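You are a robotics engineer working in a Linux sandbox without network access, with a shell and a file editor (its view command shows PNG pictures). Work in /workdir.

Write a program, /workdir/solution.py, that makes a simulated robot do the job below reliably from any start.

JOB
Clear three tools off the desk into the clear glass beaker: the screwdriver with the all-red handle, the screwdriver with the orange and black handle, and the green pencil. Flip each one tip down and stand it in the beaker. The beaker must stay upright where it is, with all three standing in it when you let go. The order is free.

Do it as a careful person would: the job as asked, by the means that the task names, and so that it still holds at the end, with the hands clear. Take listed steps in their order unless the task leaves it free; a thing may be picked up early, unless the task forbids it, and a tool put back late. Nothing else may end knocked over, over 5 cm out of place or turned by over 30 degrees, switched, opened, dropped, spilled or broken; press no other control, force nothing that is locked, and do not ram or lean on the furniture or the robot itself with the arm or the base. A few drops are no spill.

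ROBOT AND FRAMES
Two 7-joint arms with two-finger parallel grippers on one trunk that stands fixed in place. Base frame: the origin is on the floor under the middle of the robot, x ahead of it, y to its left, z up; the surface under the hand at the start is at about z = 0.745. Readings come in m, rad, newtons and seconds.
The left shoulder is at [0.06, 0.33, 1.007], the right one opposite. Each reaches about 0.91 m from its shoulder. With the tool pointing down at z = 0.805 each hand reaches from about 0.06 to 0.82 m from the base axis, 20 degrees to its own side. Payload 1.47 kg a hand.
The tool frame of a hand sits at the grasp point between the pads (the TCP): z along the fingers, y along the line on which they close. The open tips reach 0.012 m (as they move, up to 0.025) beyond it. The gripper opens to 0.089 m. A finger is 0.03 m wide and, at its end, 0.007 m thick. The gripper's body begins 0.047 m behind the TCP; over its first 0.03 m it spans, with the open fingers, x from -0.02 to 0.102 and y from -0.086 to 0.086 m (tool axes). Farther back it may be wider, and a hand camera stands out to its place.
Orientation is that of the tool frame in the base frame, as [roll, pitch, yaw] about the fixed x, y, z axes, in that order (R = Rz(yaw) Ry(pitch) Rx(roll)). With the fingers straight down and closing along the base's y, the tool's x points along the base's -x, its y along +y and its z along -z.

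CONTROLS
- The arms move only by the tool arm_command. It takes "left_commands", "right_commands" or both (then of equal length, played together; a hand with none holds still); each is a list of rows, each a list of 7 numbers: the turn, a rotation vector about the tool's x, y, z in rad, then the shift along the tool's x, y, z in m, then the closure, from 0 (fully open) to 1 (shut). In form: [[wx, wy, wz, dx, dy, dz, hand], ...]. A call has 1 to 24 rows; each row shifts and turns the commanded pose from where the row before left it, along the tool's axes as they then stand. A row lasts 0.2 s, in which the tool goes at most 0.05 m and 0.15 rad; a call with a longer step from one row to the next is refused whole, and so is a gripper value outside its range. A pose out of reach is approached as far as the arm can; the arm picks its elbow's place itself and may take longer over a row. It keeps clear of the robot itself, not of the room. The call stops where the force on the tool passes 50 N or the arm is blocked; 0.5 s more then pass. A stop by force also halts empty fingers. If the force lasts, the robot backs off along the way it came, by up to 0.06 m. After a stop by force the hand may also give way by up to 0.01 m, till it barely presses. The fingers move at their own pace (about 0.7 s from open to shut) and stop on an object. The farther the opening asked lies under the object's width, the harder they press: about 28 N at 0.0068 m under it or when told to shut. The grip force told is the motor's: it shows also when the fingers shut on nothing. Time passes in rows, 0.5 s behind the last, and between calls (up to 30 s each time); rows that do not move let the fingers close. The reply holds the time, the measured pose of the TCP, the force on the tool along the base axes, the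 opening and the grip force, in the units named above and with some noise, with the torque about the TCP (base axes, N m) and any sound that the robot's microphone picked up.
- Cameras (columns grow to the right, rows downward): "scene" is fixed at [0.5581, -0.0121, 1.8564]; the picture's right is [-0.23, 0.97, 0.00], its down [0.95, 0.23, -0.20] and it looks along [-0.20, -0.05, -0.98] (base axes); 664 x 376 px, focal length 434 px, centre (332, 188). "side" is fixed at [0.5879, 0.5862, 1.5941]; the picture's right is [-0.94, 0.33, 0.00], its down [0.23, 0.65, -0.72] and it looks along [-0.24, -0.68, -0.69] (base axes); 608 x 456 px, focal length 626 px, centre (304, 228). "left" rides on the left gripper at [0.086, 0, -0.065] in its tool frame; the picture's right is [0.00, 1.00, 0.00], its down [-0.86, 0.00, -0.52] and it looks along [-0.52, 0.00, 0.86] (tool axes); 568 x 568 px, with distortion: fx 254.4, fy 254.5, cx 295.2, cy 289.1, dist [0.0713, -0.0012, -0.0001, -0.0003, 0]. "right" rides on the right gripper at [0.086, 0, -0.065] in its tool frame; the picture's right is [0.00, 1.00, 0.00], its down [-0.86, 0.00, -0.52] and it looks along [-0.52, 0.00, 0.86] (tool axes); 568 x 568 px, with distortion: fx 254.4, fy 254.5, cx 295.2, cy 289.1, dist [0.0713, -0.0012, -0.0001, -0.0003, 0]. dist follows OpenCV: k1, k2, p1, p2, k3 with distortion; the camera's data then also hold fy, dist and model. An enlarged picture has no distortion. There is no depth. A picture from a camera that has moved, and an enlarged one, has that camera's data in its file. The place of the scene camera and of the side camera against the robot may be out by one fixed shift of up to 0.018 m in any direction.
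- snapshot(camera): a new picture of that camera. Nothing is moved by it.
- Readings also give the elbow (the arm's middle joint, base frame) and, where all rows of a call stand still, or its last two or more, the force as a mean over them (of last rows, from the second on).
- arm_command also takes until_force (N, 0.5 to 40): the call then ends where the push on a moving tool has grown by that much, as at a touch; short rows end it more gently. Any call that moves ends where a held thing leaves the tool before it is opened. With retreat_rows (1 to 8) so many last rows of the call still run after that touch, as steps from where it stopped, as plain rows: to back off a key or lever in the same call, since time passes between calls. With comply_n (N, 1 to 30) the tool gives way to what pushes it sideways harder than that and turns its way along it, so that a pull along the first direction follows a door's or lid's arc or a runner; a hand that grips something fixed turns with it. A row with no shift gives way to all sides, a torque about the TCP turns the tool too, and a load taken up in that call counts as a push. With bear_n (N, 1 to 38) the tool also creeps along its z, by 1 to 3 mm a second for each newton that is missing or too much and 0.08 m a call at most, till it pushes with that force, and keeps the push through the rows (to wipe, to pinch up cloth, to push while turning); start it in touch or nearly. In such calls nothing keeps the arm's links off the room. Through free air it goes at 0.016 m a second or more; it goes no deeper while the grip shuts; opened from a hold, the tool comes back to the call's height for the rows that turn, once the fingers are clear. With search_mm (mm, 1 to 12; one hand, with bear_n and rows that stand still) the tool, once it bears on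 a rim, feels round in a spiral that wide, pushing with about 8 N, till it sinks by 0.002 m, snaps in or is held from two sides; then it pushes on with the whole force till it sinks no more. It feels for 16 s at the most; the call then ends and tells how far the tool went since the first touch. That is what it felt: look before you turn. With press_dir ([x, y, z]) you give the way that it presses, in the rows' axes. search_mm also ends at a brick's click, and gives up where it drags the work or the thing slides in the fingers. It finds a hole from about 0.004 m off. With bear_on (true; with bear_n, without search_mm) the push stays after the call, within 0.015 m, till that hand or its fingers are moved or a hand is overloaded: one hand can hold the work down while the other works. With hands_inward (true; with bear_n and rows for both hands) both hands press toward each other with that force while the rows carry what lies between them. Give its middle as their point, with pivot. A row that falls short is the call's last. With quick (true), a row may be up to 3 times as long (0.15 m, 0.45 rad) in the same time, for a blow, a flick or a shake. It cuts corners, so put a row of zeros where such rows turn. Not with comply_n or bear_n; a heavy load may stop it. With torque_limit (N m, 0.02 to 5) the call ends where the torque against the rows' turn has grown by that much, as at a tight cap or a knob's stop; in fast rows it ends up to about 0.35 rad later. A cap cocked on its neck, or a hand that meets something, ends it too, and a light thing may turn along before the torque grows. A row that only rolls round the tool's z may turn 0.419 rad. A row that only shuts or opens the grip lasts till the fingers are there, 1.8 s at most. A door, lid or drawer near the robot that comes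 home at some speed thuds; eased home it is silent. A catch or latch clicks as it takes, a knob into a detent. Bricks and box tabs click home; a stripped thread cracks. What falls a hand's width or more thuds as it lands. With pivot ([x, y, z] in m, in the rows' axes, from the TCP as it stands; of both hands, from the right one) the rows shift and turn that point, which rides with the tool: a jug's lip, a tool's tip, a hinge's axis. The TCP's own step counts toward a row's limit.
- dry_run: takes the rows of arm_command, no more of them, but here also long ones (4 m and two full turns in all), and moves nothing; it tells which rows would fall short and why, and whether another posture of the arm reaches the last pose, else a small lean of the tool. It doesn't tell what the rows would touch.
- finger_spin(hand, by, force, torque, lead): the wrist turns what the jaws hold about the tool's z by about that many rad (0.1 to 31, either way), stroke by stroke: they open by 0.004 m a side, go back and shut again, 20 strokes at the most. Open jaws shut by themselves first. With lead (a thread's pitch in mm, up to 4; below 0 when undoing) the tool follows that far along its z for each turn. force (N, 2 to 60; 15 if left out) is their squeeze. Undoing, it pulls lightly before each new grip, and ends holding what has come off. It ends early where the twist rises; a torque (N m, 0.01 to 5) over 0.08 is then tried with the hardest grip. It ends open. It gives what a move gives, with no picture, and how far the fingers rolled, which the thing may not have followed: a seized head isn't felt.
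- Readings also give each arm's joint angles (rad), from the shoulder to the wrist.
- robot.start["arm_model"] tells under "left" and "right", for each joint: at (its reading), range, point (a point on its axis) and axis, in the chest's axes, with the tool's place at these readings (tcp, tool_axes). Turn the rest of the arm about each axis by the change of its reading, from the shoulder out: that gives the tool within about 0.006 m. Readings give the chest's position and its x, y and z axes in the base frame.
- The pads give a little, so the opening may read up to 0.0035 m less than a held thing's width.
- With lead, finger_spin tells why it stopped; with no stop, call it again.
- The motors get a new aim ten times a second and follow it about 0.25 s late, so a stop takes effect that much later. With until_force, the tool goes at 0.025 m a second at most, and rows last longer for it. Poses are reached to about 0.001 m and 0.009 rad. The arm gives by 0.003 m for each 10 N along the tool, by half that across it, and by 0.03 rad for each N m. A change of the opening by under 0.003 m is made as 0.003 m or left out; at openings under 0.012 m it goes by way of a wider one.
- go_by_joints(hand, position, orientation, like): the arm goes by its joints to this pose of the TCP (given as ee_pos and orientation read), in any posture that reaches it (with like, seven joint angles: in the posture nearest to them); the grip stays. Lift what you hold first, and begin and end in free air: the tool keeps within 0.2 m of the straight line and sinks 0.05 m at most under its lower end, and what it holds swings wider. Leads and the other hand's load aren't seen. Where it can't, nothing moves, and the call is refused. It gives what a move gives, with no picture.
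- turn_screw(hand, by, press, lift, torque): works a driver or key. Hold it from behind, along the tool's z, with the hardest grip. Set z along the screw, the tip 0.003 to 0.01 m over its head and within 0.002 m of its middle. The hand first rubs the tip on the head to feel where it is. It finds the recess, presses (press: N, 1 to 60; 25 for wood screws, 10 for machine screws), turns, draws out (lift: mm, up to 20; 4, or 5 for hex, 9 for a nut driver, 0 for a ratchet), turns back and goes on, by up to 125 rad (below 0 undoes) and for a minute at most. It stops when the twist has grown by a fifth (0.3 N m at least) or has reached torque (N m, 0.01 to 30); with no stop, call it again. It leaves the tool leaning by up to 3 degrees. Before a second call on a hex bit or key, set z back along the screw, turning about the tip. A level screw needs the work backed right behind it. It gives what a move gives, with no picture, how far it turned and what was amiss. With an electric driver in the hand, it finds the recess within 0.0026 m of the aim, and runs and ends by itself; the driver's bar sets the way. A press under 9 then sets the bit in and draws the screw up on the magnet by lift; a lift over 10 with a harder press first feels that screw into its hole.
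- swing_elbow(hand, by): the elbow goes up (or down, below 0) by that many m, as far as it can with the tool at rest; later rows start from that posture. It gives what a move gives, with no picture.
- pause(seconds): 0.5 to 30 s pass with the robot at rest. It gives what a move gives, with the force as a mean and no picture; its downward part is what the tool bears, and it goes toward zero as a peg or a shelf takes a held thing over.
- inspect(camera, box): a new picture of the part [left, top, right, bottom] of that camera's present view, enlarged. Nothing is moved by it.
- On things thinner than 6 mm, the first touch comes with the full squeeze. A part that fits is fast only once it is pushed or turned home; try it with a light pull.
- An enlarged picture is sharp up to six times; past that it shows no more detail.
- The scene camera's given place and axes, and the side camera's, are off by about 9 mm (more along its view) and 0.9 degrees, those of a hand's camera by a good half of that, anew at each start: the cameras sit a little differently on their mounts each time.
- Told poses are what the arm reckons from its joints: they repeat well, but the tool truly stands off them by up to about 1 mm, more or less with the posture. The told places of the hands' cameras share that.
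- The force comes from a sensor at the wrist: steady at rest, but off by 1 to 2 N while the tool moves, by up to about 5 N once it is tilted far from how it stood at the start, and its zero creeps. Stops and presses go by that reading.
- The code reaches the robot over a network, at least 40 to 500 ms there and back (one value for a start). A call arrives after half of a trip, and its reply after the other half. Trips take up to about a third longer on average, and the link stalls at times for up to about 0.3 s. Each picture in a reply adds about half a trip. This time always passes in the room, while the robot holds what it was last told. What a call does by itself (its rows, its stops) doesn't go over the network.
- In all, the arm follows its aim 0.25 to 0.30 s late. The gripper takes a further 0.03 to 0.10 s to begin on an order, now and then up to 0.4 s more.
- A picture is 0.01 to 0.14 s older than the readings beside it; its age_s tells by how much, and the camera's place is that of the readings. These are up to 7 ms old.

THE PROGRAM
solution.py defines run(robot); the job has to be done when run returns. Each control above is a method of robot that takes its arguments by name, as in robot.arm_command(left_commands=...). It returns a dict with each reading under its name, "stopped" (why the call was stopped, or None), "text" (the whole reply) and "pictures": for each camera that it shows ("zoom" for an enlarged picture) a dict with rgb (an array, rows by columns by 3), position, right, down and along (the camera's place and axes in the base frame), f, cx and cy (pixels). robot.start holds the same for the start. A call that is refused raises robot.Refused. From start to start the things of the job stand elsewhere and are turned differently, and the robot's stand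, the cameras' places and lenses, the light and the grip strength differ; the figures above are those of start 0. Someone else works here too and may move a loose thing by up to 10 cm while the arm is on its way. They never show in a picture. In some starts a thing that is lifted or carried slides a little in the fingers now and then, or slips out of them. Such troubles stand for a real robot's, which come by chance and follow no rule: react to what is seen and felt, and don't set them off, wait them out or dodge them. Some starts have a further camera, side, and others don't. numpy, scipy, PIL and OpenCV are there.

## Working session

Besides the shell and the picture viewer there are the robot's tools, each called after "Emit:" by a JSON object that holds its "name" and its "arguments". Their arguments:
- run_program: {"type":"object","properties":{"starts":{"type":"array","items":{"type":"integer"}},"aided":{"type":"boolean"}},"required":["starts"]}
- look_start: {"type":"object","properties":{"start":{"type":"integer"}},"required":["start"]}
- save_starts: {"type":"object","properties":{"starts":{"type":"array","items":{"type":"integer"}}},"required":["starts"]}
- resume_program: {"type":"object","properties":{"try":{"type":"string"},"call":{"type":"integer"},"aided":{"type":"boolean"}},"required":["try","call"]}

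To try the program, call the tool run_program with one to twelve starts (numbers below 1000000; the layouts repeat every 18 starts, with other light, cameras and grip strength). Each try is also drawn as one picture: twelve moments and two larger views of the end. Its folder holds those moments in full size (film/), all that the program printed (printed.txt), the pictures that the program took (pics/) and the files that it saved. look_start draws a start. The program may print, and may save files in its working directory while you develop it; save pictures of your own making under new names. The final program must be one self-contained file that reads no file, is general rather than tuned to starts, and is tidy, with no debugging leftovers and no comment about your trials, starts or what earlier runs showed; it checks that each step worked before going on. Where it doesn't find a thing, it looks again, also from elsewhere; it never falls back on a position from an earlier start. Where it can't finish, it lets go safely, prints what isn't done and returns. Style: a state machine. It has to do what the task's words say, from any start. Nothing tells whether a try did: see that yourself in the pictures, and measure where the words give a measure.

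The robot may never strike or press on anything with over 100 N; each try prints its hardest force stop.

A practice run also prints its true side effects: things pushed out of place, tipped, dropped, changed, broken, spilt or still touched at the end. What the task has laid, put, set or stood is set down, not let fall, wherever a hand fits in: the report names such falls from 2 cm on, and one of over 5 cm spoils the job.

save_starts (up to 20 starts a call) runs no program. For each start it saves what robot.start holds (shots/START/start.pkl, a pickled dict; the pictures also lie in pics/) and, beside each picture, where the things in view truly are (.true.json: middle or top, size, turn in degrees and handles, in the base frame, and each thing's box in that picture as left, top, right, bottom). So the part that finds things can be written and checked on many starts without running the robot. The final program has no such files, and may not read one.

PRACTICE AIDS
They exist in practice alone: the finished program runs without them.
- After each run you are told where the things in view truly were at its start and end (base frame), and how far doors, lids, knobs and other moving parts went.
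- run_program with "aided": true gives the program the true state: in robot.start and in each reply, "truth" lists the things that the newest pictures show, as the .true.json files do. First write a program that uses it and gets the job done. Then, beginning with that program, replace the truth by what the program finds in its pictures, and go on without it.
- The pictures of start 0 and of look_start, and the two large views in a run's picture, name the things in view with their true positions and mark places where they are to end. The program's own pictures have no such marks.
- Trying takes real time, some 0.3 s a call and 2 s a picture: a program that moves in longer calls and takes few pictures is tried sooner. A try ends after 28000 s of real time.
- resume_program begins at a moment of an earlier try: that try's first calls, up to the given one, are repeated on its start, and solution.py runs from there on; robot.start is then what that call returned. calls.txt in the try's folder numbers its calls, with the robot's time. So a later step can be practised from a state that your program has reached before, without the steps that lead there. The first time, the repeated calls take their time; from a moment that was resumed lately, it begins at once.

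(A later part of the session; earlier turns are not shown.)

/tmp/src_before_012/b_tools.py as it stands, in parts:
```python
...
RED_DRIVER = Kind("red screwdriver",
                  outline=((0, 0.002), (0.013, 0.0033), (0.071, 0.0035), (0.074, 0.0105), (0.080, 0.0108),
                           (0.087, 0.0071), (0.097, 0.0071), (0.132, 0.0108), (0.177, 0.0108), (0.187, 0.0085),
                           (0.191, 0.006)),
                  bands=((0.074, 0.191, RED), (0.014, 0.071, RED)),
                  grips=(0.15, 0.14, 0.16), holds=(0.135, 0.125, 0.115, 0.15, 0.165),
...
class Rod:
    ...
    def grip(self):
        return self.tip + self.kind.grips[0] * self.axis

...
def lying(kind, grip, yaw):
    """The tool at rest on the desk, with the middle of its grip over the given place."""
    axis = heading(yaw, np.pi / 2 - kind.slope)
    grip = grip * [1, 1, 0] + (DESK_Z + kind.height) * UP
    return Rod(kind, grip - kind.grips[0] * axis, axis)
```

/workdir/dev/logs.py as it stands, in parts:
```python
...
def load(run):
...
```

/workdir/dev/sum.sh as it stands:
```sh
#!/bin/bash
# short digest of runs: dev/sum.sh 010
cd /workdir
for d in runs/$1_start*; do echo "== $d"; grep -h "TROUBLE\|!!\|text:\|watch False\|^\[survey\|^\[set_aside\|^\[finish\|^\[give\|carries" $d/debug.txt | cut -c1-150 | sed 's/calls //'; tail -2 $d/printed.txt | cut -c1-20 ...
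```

```bash
cd /workdir; dev/sum.sh 015 | cut -c1-200; grep -h "adjust failed\|swing" runs/015*/debug.txt | cut -c1-250; grep -B12 -A3 "did not get through" runs/015_start72/debug.txt | cut -c1-220
```

```text
== runs/015_start51
[survey] 1-16 t=28 cpu=18.8 mem=442
    gre right [20.  0.] 0.14 0.031 1 gap 0.0451 carries 0
   !! refused go_by_joints it found no way there; nothing moved
   !! refused go_by_joints it found no way there; nothing moved
   !! refused go_by_joints it found no way there; nothing moved
    ora right [15.  0.] 0.152 0.057 1 gap 0.0158 carries 0
   !! swing right True off 0.11 [ 0.28 -0.26  0.22  1.98  0.05  1.42  2.06] [ 0.06  0.13  0.18  1.73 -0.22  1.    0.87] [ 0.16  0.13  0.07  1.73 -0.2 
    red right [ 0. -4.] 0.115 0.037 -1 gap 0.0133 carries 3
[set_aside] 125-134 t=263 cpu=0.9 mem=500
    red left [30.  0.] 0.15 0.047 1 gap 0.0453 carries 0
   !! refused go_by_joints it found no way there; nothing moved
   !! swing left True off 0.09 [ 0.08 -0.49  0.05  2.42  0.56  1.33 -1.88] [ 0.3   0.07  0.04  1.62  0.68  1.7  -0.23] [ 0.22  0.08  0.13  1.62  0.67 
[finish] 176-177 t=342 cpu=0.0 mem=500
All three tools stand tip down in the beaker.
== runs/015_start54
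[survey] 1-16 t=30 cpu=19.4 mem=442
    gre left [10.  0.] 0.13 0.031 1 gap 0.0077 carries 0
   !! swing left True off 0.10 [ 0.72  0.13  0.11  1.44 -0.5   1.31 -2.22] [ 1.43  0.13 -0.34  1.81 -1.16  0.82 -1.47] [ 1.34  0.12 -0.24  1.81 -1.18 
   !! adjust failed [-0.1676  0.0088  0.0056  1.4866 -0.0038] [1.7328] [ True] 1.170785089397744 -0.004178299605846404 0.10700076514531566 0.110276196
   TROUBLE insert Trouble('the way into the beaker is not as it was')
[survey] 50-57 t=125 cpu=4.1 mem=444
   !! adjust failed [-0.2291  0.0087  0.0071  1.4836  0.0001] [1.8744] [ True] 1.1822122871782945 -0.008022471368312835 0.10560434038738735 0.11016536
   TROUBLE insert Trouble('the way into the beaker is not as it was')
[survey] 76-83 t=177 cpu=4.1 mem=444
   !! dry left hand would fall short: row 8 (row 8: the arm would meet the other arm; short by 0.016 m and 0.0 rad; another posture of the arm reaches
   !! swing left True off 0.09 [ 0.93  0.24  0.22  1.66 -1.22  0.96 -1.52] [ 0.7   0.06  0.24  1.81 -0.93  1.25 -1.66] [ 0.78  0.06  0.15  1.81 -0.93 
   !! swing left False off 0.39 [ 0.78  0.06  0.15  1.81 -0.93  1.25 -1.66] [ 0.39 -0.03  0.55  1.83 -0.43  1.23 -1.8 ] [ 0.78 -0.02  0.17  1.82 -0.44
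   !! swing left False off 0.35 [ 0.78 -0.02  0.17  1.82 -0.44  1.24 -1.79] [ 0.39  0.01  0.49  1.81  0.08  1.36 -2.05] [ 0.74  0.01  0.14  1.81  0.08
   !! swing left False off 0.23 [ 0.74  0.01  0.14  1.81  0.08  1.36 -2.06] [ 0.47  0.04  0.33  1.83  0.08  1.31 -2.14] [ 0.69  0.04  0.1   1.83  0.09
   !! swing left True off 0.12 [ 0.39  0.07  0.4   1.78  0.11  1.34 -1.93] [ 0.28  0.06  0.53  1.84  0.14  1.33 -2.01] [ 0.4   0.05  0.41  1.84  0.15 
[set_aside] 91-105 t=221 cpu=1.0 mem=444
    gre left [20.  0.] 0.14 0.031 1 gap 0.0451 carries 0
    ora left [15.  0.] 0.16 0.057 1 gap 0.0223 carries 0
    red right [-10.  -4.] 0.115 0.047 -1 gap 0.0163 carries 3
[set_aside] 217-226 t=447 cpu=1.2 mem=451
    red right [30.  0.] 0.15 0.047 1 gap 0.0453 carries 0
[finish] 266-267 t=527 cpu=0.0 mem=451
insert: the way into the beaker is not as it was
All three tools stand tip down in the beaker.
== runs/015_start66
[survey] 1-14 t=30 cpu=18.4 mem=440
    gre right [20.  0.] 0.14 0.031 1 gap 0.0451 carries 0
   call 28 text: ['heard: thud']
   TROUBLE lift Trouble('the right hand did not get through (stopped in row 16 (right hand): the held thing left the tool; the commanded pose is now t
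[survey] 29-44 t=108 cpu=12.1 mem=440
    gre right [20.  0.] 0.14 0.031 1 gap 0.0451 carries 0
   !! refused go_by_joints it found no way there; nothing moved
   !! refused go_by_joints it found no way there; nothing moved
    ora right [35.  4.] 0.168 0.057 1 gap 0.0158 carries 0
   !! swing right True off 0.12 [ 0.12 -0.53 -0.28  2.54  0.75  1.65 -2.49] [ 0.6   0.13  0.08  1.82  0.58  1.42 -1.89] [ 0.48  0.14  0.2   1.81  0.56
   !! swing right True off 0.14 [ 0.13 -0.33  0.25  2.37 -0.63  0.63  1.41] [ 0.49 -0.06 -0.12  2.03 -0.18  0.72 -0.09] [ 0.34 -0.06  0.02  2.03 -0.16
    red right [-10.  -4.] 0.135 0.037 -1 gap 0.0123 carries 3
[set_aside] 150-158 t=337 cpu=1.2 mem=507
    red left [30.  0.] 0.15 0.047 1 gap 0.0453 carries 0
[finish] 199-200 t=418 cpu=0.0 mem=507
The green pencil has slipped out of the fingers.
All three tools stand tip down in the beaker.
== runs/015_start67
[survey] 1-16 t=25 cpu=19.4 mem=438
    gre right [20.  0.] 0.14 0.031 1 gap 0.0451 carries 0
    ora left [15.  0.] 0.16 0.057 1 gap 0.0494 carries 0
   !! refused go_by_joints it found no way there; nothing moved
   !! refused go_by_joints it found no way there; nothing moved
   !! swing left True off 0.10 [-0.32 -0.61  0.24  2.39 -1.7  -0.38  1.62] [-0.29 -0.62  0.23  2.38 -1.36 -0.1   1.55] [-0.31 -0.62  0.25  2.4  -1.25 
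   !! swing left True off 0.10 [-0.39 -0.6   0.26  2.4  -2.02 -0.67  1.68] [-0.29 -0.62  0.23  2.38 -1.36 -0.1   1.55] [-0.31 -0.62  0.25  2.4  -1.25 
   !! swing left True off 0.10 [-0.48 -0.58  0.29  2.42 -2.71 -1.22  1.81] [-0.29 -0.62  0.23  2.38 -1.36 -0.1   1.55] [-0.31 -0.62  0.25  2.4  -1.25 
    red right [ 0. -4.] 0.115 0.037 -1 gap 0.0165 carries 3
[set_aside] 131-140 t=244 cpu=1.5 mem=502
    red left [30.  0.] 0.15 0.047 1 gap 0.0453 carries 0
   !! moved speaker plug [0.478, 0.13, 0.752] [0.479, 0.139, 0.752] 90
[finish] 182-183 t=316 cpu=0.0 mem=502
All three tools stand tip down in the beaker.
== runs/015_start69
[survey] 1-14 t=24 cpu=18.6 mem=434
    gre right [20.  0.] 0.14 0.031 1 gap 0.0451 carries 0
   !! refused go_by_joints it found no way there; nothing moved
   !! refused go_by_joints it found no way there; nothing moved
   !! refused go_by_joints it found no way there; nothing moved
    ora right [15.  0.] 0.152 0.057 1 gap 0.0161 carries 0
   !! swing right True off 0.17 [ 0.13 -0.33  0.25  2.37 -0.64  0.62  1.4 ] [ 0.51 -0.06 -0.15  2.04 -0.18  0.71 -0.09] [ 0.34 -0.06  0.02  2.04 -0.17
    red right [-10.  -4.] 0.125 0.047 -1 gap 0.0143 carries 3
[set_aside] 122-130 t=244 cpu=1.4 mem=496
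    red left [30.  0.] 0.15 0.047 1 gap 0.0453 carries 0
   !! swing left True off 0.19 [ 0.51  0.15  1.    2.03 -1.34  1.62 -1.18] [ 0.51  0.03  0.59  1.92 -0.67  1.52  0.54] [ 0.32  0.03  0.78  1.92 -0.67 
   !! swing left True off 0.11 [ 0.32  0.03  0.78  1.92 -0.67  1.52  0.55] [ 0.5  -0.09  0.18  1.82  0.01  1.42  2.25] [ 0.39 -0.09  0.29  1.81  0.01 
[finish] 175-176 t=331 cpu=0.0 mem=496
All three tools stand tip down in the beaker.
== runs/015_start72
[survey] 1-14 t=23 cpu=18.1 mem=421
    gre right [10.  0.] 0.13 0.031 1 gap 0.0086 carries 0
   !! adjust failed [-0.1017  0.0102  0.0084  1.47   -0.007 ] [0.8406] [ True] 0.0770816939875556 -0.006816491782665253 0.063737410902977 0.0637374109
   TROUBLE insert Trouble('the way into the beaker is not as it was')
[survey] 43-49 t=95 cpu=4.1 mem=432
   !! swing left True off 0.12 [-0.44 -0.67 -0.19  2.22 -0.12  1.57 -2.16] [-0.33  0.1   0.58  2.    1.13  1.14 -0.45] [-0.22  0.09  0.47  2.    1.14 
    ora left [15.  0.] 0.16 0.057 1 gap 0.0232 carries 0
   !! swing right True off 0.10 [-0.24  0.46 -0.15  1.39  0.78  2.05 -1.24] [-0.57 -0.12 -0.18  2.24  0.8   1.85 -2.49] [-0.47 -0.13 -0.28  2.24  0.8 
    red right [ 0. -4.] 0.115 0.037 -1 gap 0.0134 carries 3
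[set_aside] 143-152 t=277 cpu=1.5 mem=457
    red right [30.  0.] 0.15 0.047 1 gap 0.0453 carries 0
   TROUBLE insert Trouble("the right hand did not get through (stopped in row 9 (right hand): the force on the tool changed by as much as was asked; t
   !! swing left True off 0.16 [ 0.25 -0.32  0.19  2.09  0.62  1.25 -1.28] [ 0.84  0.02 -0.4   1.87  0.    0.66 -0.03] [ 0.68  0.03 -0.24  1.87  0.   
[survey] 184-198 t=360 cpu=15.2 mem=457
[finish] 224-225 t=416 cpu=0.0 mem=457
insert: the right hand did not get through (stopped in row 9 (right hand): the force on the tool changed by as much as was asked; the commanded pose now lies on the row's line, as far along as the too
All three tools stand tip down in the beaker.
   !! swing right True off 0.11 [ 0.28 -0.26  0.22  1.98  0.05  1.42  2.06] [ 0.06  0.13  0.18  1.73 -0.22  1.    0.87] [ 0.16  0.13  0.07  1.73 -0.2   1.    0.85]
   !! swing left True off 0.09 [ 0.08 -0.49  0.05  2.42  0.56  1.33 -1.88] [ 0.3   0.07  0.04  1.62  0.68  1.7  -0.23] [ 0.22  0.08  0.13  1.62  0.67  1.7  -0.23]
   !! swing left True off 0.10 [ 0.72  0.13  0.11  1.44 -0.5   1.31 -2.22] [ 1.43  0.13 -0.34  1.81 -1.16  0.82 -1.47] [ 1.34  0.12 -0.24  1.81 -1.18  0.83 -1.46]
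   !! adjust failed [-0.1676  0.0088  0.0056  1.4866 -0.0038] [1.7328] [ True] 1.170785089397744 -0.004178299605846404 0.10700076514531566 0.11027619600296021 0.9253462845336569
   !! adjust failed [-0.2291  0.0087  0.0071  1.4836  0.0001] [1.8744] [ True] 1.1822122871782945 -0.008022471368312835 0.10560434038738735 0.11016536116600037 0.9230135991678715
   !! swing left True off 0.09 [ 0.93  0.24  0.22  1.66 -1.22  0.96 -1.52] [ 0.7   0.06  0.24  1.81 -0.93  1.25 -1.66] [ 0.78  0.06  0.15  1.81 -0.93  1.25 -1.66]
   !! swing left False off 0.39 [ 0.78  0.06  0.15  1.81 -0.93  1.25 -1.66] [ 0.39 -0.03  0.55  1.83 -0.43  1.23 -1.8 ] [ 0.78 -0.02  0.17  1.82 -0.44  1.24 -1.79]
   !! swing left False off 0.35 [ 0.78 -0.02  0.17  1.82 -0.44  1.24 -1.79] [ 0.39  0.01  0.49  1.81  0.08  1.36 -2.05] [ 0.74  0.01  0.14  1.81  0.08  1.36 -2.06]
   !! swing left False off 0.23 [ 0.74  0.01  0.14  1.81  0.08  1.36 -2.06] [ 0.47  0.04  0.33  1.83  0.08  1.31 -2.14] [ 0.69  0.04  0.1   1.83  0.09  1.31 -2.15]
   !! swing left True off 0.12 [ 0.39  0.07  0.4   1.78  0.11  1.34 -1.93] [ 0.28  0.06  0.53  1.84  0.14  1.33 -2.01] [ 0.4   0.05  0.41  1.84  0.15  1.32 -2.01]
   !! swing right True off 0.12 [ 0.12 -0.53 -0.28  2.54  0.75  1.65 -2.49] [ 0.6   0.13  0.08  1.82  0.58  1.42 -1.89] [ 0.48  0.14  0.2   1.81  0.56  1.42 -1.88]
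   !! swing right True off 0.14 [ 0.13 -0.33  0.25  2.37 -0.63  0.63  1.41] [ 0.49 -0.06 -0.12  2.03 -0.18  0.72 -0.09] [ 0.34 -0.06  0.02  2.03 -0.16  0.72 -0.1 ]
   !! swing left True off 0.10 [-0.32 -0.61  0.24  2.39 -1.7  -0.38  1.62] [-0.29 -0.62  0.23  2.38 -1.36 -0.1   1.55] [-0.31 -0.62  0.25  2.4  -1.25 -0.11  1.46]
   !! swing left True off 0.10 [-0.39 -0.6   0.26  2.4  -2.02 -0.67  1.68] [-0.29 -0.62  0.23  2.38 -1.36 -0.1   1.55] [-0.31 -0.62  0.25  2.4  -1.25 -0.11  1.46]
   !! swing left True off 0.10 [-0.48 -0.58  0.29  2.42 -2.71 -1.22  1.81] [-0.29 -0.62  0.23  2.38 -1.36 -0.1   1.55] [-0.31 -0.62  0.25  2.4  -1.25 -0.11  1.46]
   !! swing right True off 0.17 [ 0.13 -0.33  0.25  2.37 -0.64  0.62  1.4 ] [ 0.51 -0.06 -0.15  2.04 -0.18  0.71 -0.09] [ 0.34 -0.06  0.02  2.04 -0.17  0.71 -0.1 ]
   !! swing left True off 0.19 [ 0.51  0.15  1.    2.03 -1.34  1.62 -1.18] [ 0.51  0.03  0.59  1.92 -0.67  1.52  0.54] [ 0.32  0.03  0.78  1.92 -0.67  1.52  0.55]
   !! swing left True off 0.11 [ 0.32  0.03  0.78  1.92 -0.67  1.52  0.55] [ 0.5  -0.09  0.18  1.82  0.01  1.42  2.25] [ 0.39 -0.09  0.29  1.81  0.01  1.43  2.25]
   !! adjust failed [-0.1017  0.0102  0.0084  1.47   -0.007 ] [0.8406] [ True] 0.0770816939875556 -0.006816491782665253 0.063737410902977 0.063737410902977 0.9313388844774922
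   !! swing left True off 0.12 [-0.44 -0.67 -0.19  2.22 -0.12  1.57 -2.16] [-0.33  0.1   0.58  2.    1.13  1.14 -0.45] [-0.22  0.09  0.47  2.    1.14  1.15 -0.45]
   !! swing right True off 0.10 [-0.24  0.46 -0.15  1.39  0.78  2.05 -1.24] [-0.57 -0.12 -0.18  2.24  0.8   1.85 -2.49] [-0.47 -0.13 -0.28  2.24  0.8   1.84 -2.49]
   !! swing left True off 0.16 [ 0.25 -0.32  0.19  2.09  0.62  1.25 -1.28] [ 0.84  0.02 -0.4   1.87  0.    0.66 -0.03] [ 0.68  0.03 -0.24  1.87  0.    0.67 -0.03]
    again red err [ 3.3 -0.4  0.3] lean 90 az 60 (true tilt 90 foot 0.74) q 0.94 d 0.0019
[take] calls 155-162 t=296 cpu=0.3 mem=457
    gap 0.0231 held [ 0.1314 -0.      0.0979] [-0.8682  0.     -0.4962]
[lift] calls 163-165 t=302 cpu=0.2 mem=457
    held [0.1292 0.0001 0.0998] [-0.8623 -0.0134 -0.5062] red err [ 3.5  0.8 -1.4] lean 90 az 60 (true tilt 90 foot 0.98)
[carry] calls 166-166 t=307 cpu=0.8 mem=457
    watch True [ 0.1281 -0.0015  0.1031] [-0.8523 -0.0047 -0.523 ] red err [2.2 0.4 3.5] lean 16 az -142 (true tilt 16 foot 0.98) beaker err [-2.2 -0.4] marks [0.47 0.83] [0.57, 0.0]
[aim] calls 167-172 t=316 cpu=1.4 mem=457
    watch True [ 0.1282 -0.0026  0.1053] [-0.8466  0.0023 -0.5322] red err [3.4 1.3 2.2] lean 16 az -132 (true tilt 14 foot 0.884) beaker err [-2.2 -0.5] marks [0.58 0.86] [0.56, 0.0]
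    watch True [ 0.1281 -0.0023  0.1058] [-0.8483 -0.0007 -0.5295] red err [3.5 2.3 1.5] lean 15 az -130 (true tilt 14 foot 0.865) beaker err [-2.3 -0.6] marks [0.56 0.82] [0.59, 0.0]
    watch True [ 0.1285 -0.0024  0.1056] [-0.8503 -0.0008 -0.5263] red err [3.5 2.2 1.6] lean 15 az -131 (true tilt 14 foot 0.813) beaker err [-1.7 -0.6] marks [0.45 0.79] [0.52, 0.05]
   call 181 stopped: stopped in row 9 (right hand): the force on the tool changed by as much as was asked; the  [-0.1, -0.6, -0.3] 0.0228
   TROUBLE insert Trouble("the right hand did not get through (stopped in row 9 (right hand): the force on the tool changed by as much as was asked; the commanded pose now lies on the row's line, as far along as the tool
[insert] calls 173-181 t=325 cpu=1.7 mem=457
[recover] calls 182-183 t=329 cpu=0.1 mem=457
   !! swing left True off 0.16 [ 0.25 -0.32  0.19  2.09  0.62  1.25 -1.28] [ 0.84  0.02 -0.4   1.87  0.    0.66 -0.03] [ 0.68  0.03 -0.24  1.87  0.    0.67 -0.03]
```

```bash
cd /workdir && grep -n -B22 -A6 "moved speaker" runs/015_start67/debug.txt | cut -c1-200; cat > dev/t34.py <<'EOF'
exec(open('dev/logs.py').read())
P=load('015_start67')
for p in P:
    if p.n>100:print(p.n,p.state,p.hand,[(k,p.T[k]['centre']) for k in ('speaker plug','speaker lead') if k in p.fresh],p.lying.get(RED_DRIVER) and (p.lying[RED_DRIVER].tip,p.lying[RED_DRIVER].grip()))
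EOF
python3 dev/t34.py
```

```text
53-[choose] calls 107-115 t=195 cpu=4.7 mem=502
54-    red right [ 0. -4.] 0.115 0.037 -1 gap 0.0165 carries 3
55-    again red err [ 0.9 -0.1 -0.4] lean 89 az -167 (true tilt 90 foot 0.74) q 0.96 d 0.0012
56-[reach] calls 116-119 t=206 cpu=0.2 mem=502
57-    again red err [ 1.1  0.3 -0.2] lean 89 az -167 (true tilt 90 foot 0.74) q 0.89 d 0.0006
58-    again red err [ 0.8  0.5 -1.1] lean 89 az -167 (true tilt 90 foot 0.74) q 0.71 d 0.0012
59-[take] calls 120-127 t=218 cpu=0.3 mem=502
60-    gap 0.0229 held [-0.1149 -0.      0.0199] [ 0.9999  0.     -0.0127]
61-[lift] calls 128-130 t=223 cpu=0.2 mem=502
62-    held [-0.1146  0.0013  0.0197] [ 0.9999 -0.0069 -0.0088] red err [ 0.6  0.  -0.5] lean 89 az -167 (true tilt 90 foot 0.982)
63-[carry] calls 131-130 t=223 cpu=0.0 mem=502
64-   call 135 stopped: stopped in row 5 (right hand): the force on the tool changed by as much as was asked; the  [0.2, -0.1, -0.8] 0.0221
65-    again red err [ 0.8  0.6 -1.9] lean 90 az 45 (true tilt 88 foot 0.739) q 0.83 d 0.0084
66-[set_aside] calls 131-140 t=244 cpu=1.5 mem=502
67-[choose] calls 141-140 t=244 cpu=1.8 mem=502
68-    red left [30.  0.] 0.15 0.047 1 gap 0.0453 carries 0
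69-    again red err [ 1.4  1.6 -2.3] lean 90 az 45 (true tilt 88 foot 0.739) q 0.94 d 0.0014
70-[reach] calls 141-145 t=254 cpu=0.2 mem=502
71-    again red err [ 1.6  0.8 -1.7] lean 89 az 45 (true tilt 88 foot 0.739) q 0.92 d 0.0012
72-    again red err [ 1.9  1.  -1.2] lean 90 az 45 (true tilt 88 foot 0.739) q 0.93 d 0.0010
73-[take] calls 146-153 t=267 cpu=0.3 mem=502
74-    gap 0.0231 held [0.1303 0.     0.1001] [-0.8643 -0.     -0.5029]
75:   !! moved speaker plug [0.478, 0.13, 0.752] [0.479, 0.139, 0.752] 90
76-[lift] calls 154-156 t=272 cpu=0.2 mem=502
77-    held [ 0.1274 -0.0002  0.1095] [-0.8253 -0.002  -0.5647] red err [ 0.2 -0.9 -2.6] lean 86 az 45 (true tilt 87 foot 0.974)
78-[carry] calls 157-158 t=278 cpu=0.8 mem=502
79-    watch True [ 0.1286 -0.0004  0.1059] [-0.8299  0.0047 -0.558 ] red err [0.1 0.4 1.3] lean 18 az -163 (true tilt 17 foot 0.984) beaker err [2.6 0.5] marks [0.88 0.76] [0.8, 0.0]
80-[aim] calls 159-163 t=284 cpu=1.4 mem=502
81-    watch True [ 0.1273 -0.0001  0.1046] [-0.8281  0.0019 -0.5606] red err [ 0.  -0.1  3.4] lean 16 az -161 (true tilt 16 foot 0.886) beaker err [2.2 0.2] marks [0.85 0.67] [0.82, 0.0]
103 check right [('speaker plug', [0.478, 0.13, 0.752]), ('speaker lead', [0.524, -0.015, 0.748])] (array([ 0.7705, -0.1621,  0.7537]), array([ 0.6244, -0.1962,  0.7537]))
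106 check left [('speaker plug', [0.478, 0.13, 0.752]), ('speaker lead', [0.524, -0.015, 0.748])] (array([ 0.7705, -0.1621,  0.7537]), array([ 0.6244, -0.1962,  0.7537]))
109 choose right [] (array([ 0.7705, -0.1621,  0.7537]), array([ 0.6244, -0.1962,  0.7537]))
111 choose right [('speaker lead', [0.524, -0.015, 0.748])] (array([ 0.7705, -0.1621,  0.7537]), array([ 0.6244, -0.1962,  0.7537]))
113 choose right [('speaker lead', [0.524, -0.015, 0.748])] (array([ 0.7705, -0.1621,  0.7537]), array([ 0.6244, -0.1962,  0.7537]))
115 choose right [('speaker plug', [0.478, 0.13, 0.752]), ('speaker lead', [0.524, -0.015, 0.748])] (array([ 0.7705, -0.1621,  0.7537]), array([ 0.6244, -0.1962,  0.7537]))
119 reach right [('speaker lead', [0.524, -0.015, 0.748])] (array([ 0.7717, -0.1646,  0.7532]), array([ 0.6254, -0.1976,  0.7546]))
123 take right [('speaker lead', [0.524, -0.015, 0.748])] (array([ 0.7721, -0.1641,  0.7532]), array([ 0.6258, -0.1971,  0.7554]))
125 take right [('speaker lead', [0.524, -0.015, 0.748])] (array([ 0.7722, -0.1636,  0.7531]), array([ 0.6259, -0.1968,  0.7558]))
130 lift right [('speaker lead', [0.524, -0.015, 0.748])] None
140 set_aside right [('speaker plug', [0.478, 0.13, 0.752]), ('speaker lead', [0.524, -0.015, 0.748])] (array([ 0.3466, -0.2223,  0.7603]), array([ 0.4535, -0.1172,  0.7612]))
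145 reach left [('speaker plug', [0.478, 0.13, 0.752]), ('speaker lead', [0.524, -0.015, 0.748])] (array([ 0.3507, -0.2264,  0.7543]), array([ 0.4561, -0.1196,  0.7555]))
149 take left [('speaker plug', [0.478, 0.13, 0.752]), ('speaker lead', [0.524, -0.015, 0.748])] (array([ 0.3509, -0.225 ,  0.7539]), array([ 0.4569, -0.1188,  0.7551]))
151 take left [('speaker plug', [0.478, 0.13, 0.752]), ('speaker lead', [0.524, -0.015, 0.748])] (array([ 0.3513, -0.2259,  0.7544]), array([ 0.4571, -0.1196,  0.7558]))
156 lift left [('speaker plug', [0.479, 0.139, 0.752]), ('speaker lead', [0.521, -0.012, 0.748])] None
160 aim right [('speaker lead', [0.521, -0.012, 0.748])] None
161 aim left [('speaker lead', [0.521, -0.012, 0.748])] None
164 insert right [('speaker plug', [0.479, 0.139, 0.752]), ('speaker lead', [0.521, -0.012, 0.748])] None
165 insert left [('speaker plug', [0.479, 0.139, 0.752]), ('speaker lead', [0.521, -0.012, 0.748])] None
167 insert right [('speaker plug', [0.479, 0.139, 0.752]), ('speaker lead', [0.521, -0.012, 0.748])] None
168 insert left [('speaker plug', [0.479, 0.139, 0.752]), ('speaker lead', [0.521, -0.012, 0.748])] None
170 insert right [('speaker plug', [0.479, 0.139, 0.752]), ('speaker lead', [0.521, -0.012, 0.748])] None
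171 insert left [('speaker plug', [0.479, 0.139, 0.752]), ('speaker lead', [0.521, -0.012, 0.748])] None
178 check right [('speaker plug', [0.479, 0.139, 0.752]), ('speaker lead', [0.521, -0.012, 0.748])] None
181 check left [('speaker plug', [0.479, 0.139, 0.752]), ('speaker lead', [0.521, -0.012, 0.748])] None
```

```bash
cd /workdir && wc -l src/*.py && cat dev/build.sh && cat src/g_rig.py
```

```text
  122 src/a_geometry.py
   85 src/b_tools.py
  145 src/c_arm.py
  213 src/d_camera.py
  238 src/e_finding.py
   81 src/f_room.py
   99 src/g_rig.py
  394 src/h_planner.py
  420 src/i_job.py
 1797 total
#!/bin/bash
cd /workdir
if [ "$1" = debug ]; then cat src/*.py dev/debug.py > solution.py; else cat src/*.py > solution.py; fi
python3 -c "import solution" && rm -rf __pycache__ && wc -l solution.py


# ------------------------------------------------------------------ driving the robot

def other(hand):
    return HANDS[1 - HANDS.index(hand)]


def side_of(hand):
    return 1 if hand == "left" else -1


class Rig:
    """The robot's controls and its latest readings."""

    def __init__(self, robot):
        self.robot, self.reading = robot, robot.start
        self.arms = {hand: Arm(robot.start, hand) for hand in HANDS}
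        self.lenses = {hand: Lens() for hand in HANDS}
        self.asked_gap = {hand: self.gap(hand) for hand in HANDS}
        self.load = dict.fromkeys(HANDS)    # the tool in each hand, in the tool frame

    def pose(self, hand):
        return Pose(np.array(self.reading[f"{hand}_ee_pos"]),
                    Rotation.from_euler("xyz", self.reading[f"{hand}_orientation"]).as_matrix())

    def joints(self, hand):
        return np.array(self.reading[f"{hand}_joint angles"])

    def gap(self, hand):
        return self.reading[f"{hand}_finger_gap"]

    def grips(self, hand, kind):
        """Whether the shut fingers stand as far apart as the tool is thick."""
        return self.asked_gap[hand] == 0 and 0.55 * kind.width < self.gap(hand) < kind.width + 0.005

    def shape(self, hand):
        """The hand and its load in the tool frame."""
        return hand_balls(self.gap(hand)) + (self.load[hand].balls() if self.load[hand] else NO_BALLS)

    def body(self, hand):
        links = self.arms[hand].links(self.joints(hand)[None])[1]
        return (hand_balls(self.gap(hand)).at(self.pose(hand)) + Balls(links.centres[0], links.radii)
                + self.arms[hand].column())

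    def look(self, hand):
        data = self.robot.snapshot(camera=hand)["pictures"][hand]
        return Picture(data, self.lenses[hand], self.body(other(hand)), in_view(self.gap(hand)).at(self.pose(hand)))

    def rows(self, hand, poses, shift, angle):
        closure = float(np.clip(1 - self.asked_gap[hand] / FULL_GAP, 0, 1))
        at, rows = self.pose(hand), []
        for goal in poses:
            for pose in at.steps_to(goal, shift, angle):
                rows.append([*rotvec(at.R.T @ pose.R).tolist(), *(at.R.T @ (pose.p - at.p)).tolist(), closure])
                at = pose
        return rows

    def reaches(self, hand, poses):
        """Whether the robot itself finds that the hand can go through the poses in straight lines."""
        rows = self.rows(hand, poses, 0.05, 0.3)
        return "fall short" not in self.robot.dry_run(**{f"{hand}_commands": rows})["text"]

    def glide(self, hand, poses, shift=0.02, angle=0.08, touch=None):
        """Moves the hand in straight lines through the poses. Tells why it stopped short, if it did."""
        rows = self.rows(hand, poses, shift, angle)
        guard = {"until_force": touch} if touch else {}
        for i in range(0, len(rows), 24):
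            self.reading = self.robot.arm_command(**{f"{hand}_commands": rows[i:i + 24]}, **guard)
            if self.reading["stopped"]:
                return self.reading["stopped"]
        return None

    def move(self, hand, poses, shift=0.02, touch=None):
        """As glide, but the hand has to get there."""
        stopped = self.glide(hand, poses, shift, touch=touch)
        if stopped or np.linalg.norm(self.pose(hand).p - poses[-1].p) > 0.008:
            raise Trouble(f"the {hand} hand did not get through ({stopped or 'it fell short'})")

    def set_gap(self, hand, gap):
        if gap != self.asked_gap[hand]:
            self.asked_gap[hand] = gap
            self.glide(hand, [self.pose(hand)])

    def swing(self, hand, joints):
        """Goes by the joints to the given angles, in halves if the whole is refused. Tells whether it got there."""
        start, pose = self.joints(hand), self.arms[hand].pose(joints)
        with warnings.catch_warnings():
            warnings.simplefilter("ignore")
            orientation = Rotation.from_matrix(pose.R).as_euler("xyz").tolist()
        try:
            self.reading = self.robot.go_by_joints(hand=hand, position=pose.p.tolist(), orientation=orientation,
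                                                   like=joints.tolist())
        except self.robot.Refused:
            return (np.abs(joints - start).max() > 0.35 and self.swing(hand, (start + joints) / 2)
                    and self.swing(hand, joints))
        if self.reading["stopped"]:
            raise Trouble(f"the {hand} arm was stopped on its way ({self.reading['stopped']})")
        return np.abs(joints - self.joints(hand)).max() < min(0.3, 0.1 + 0.3 * np.abs(joints - start).max())
```

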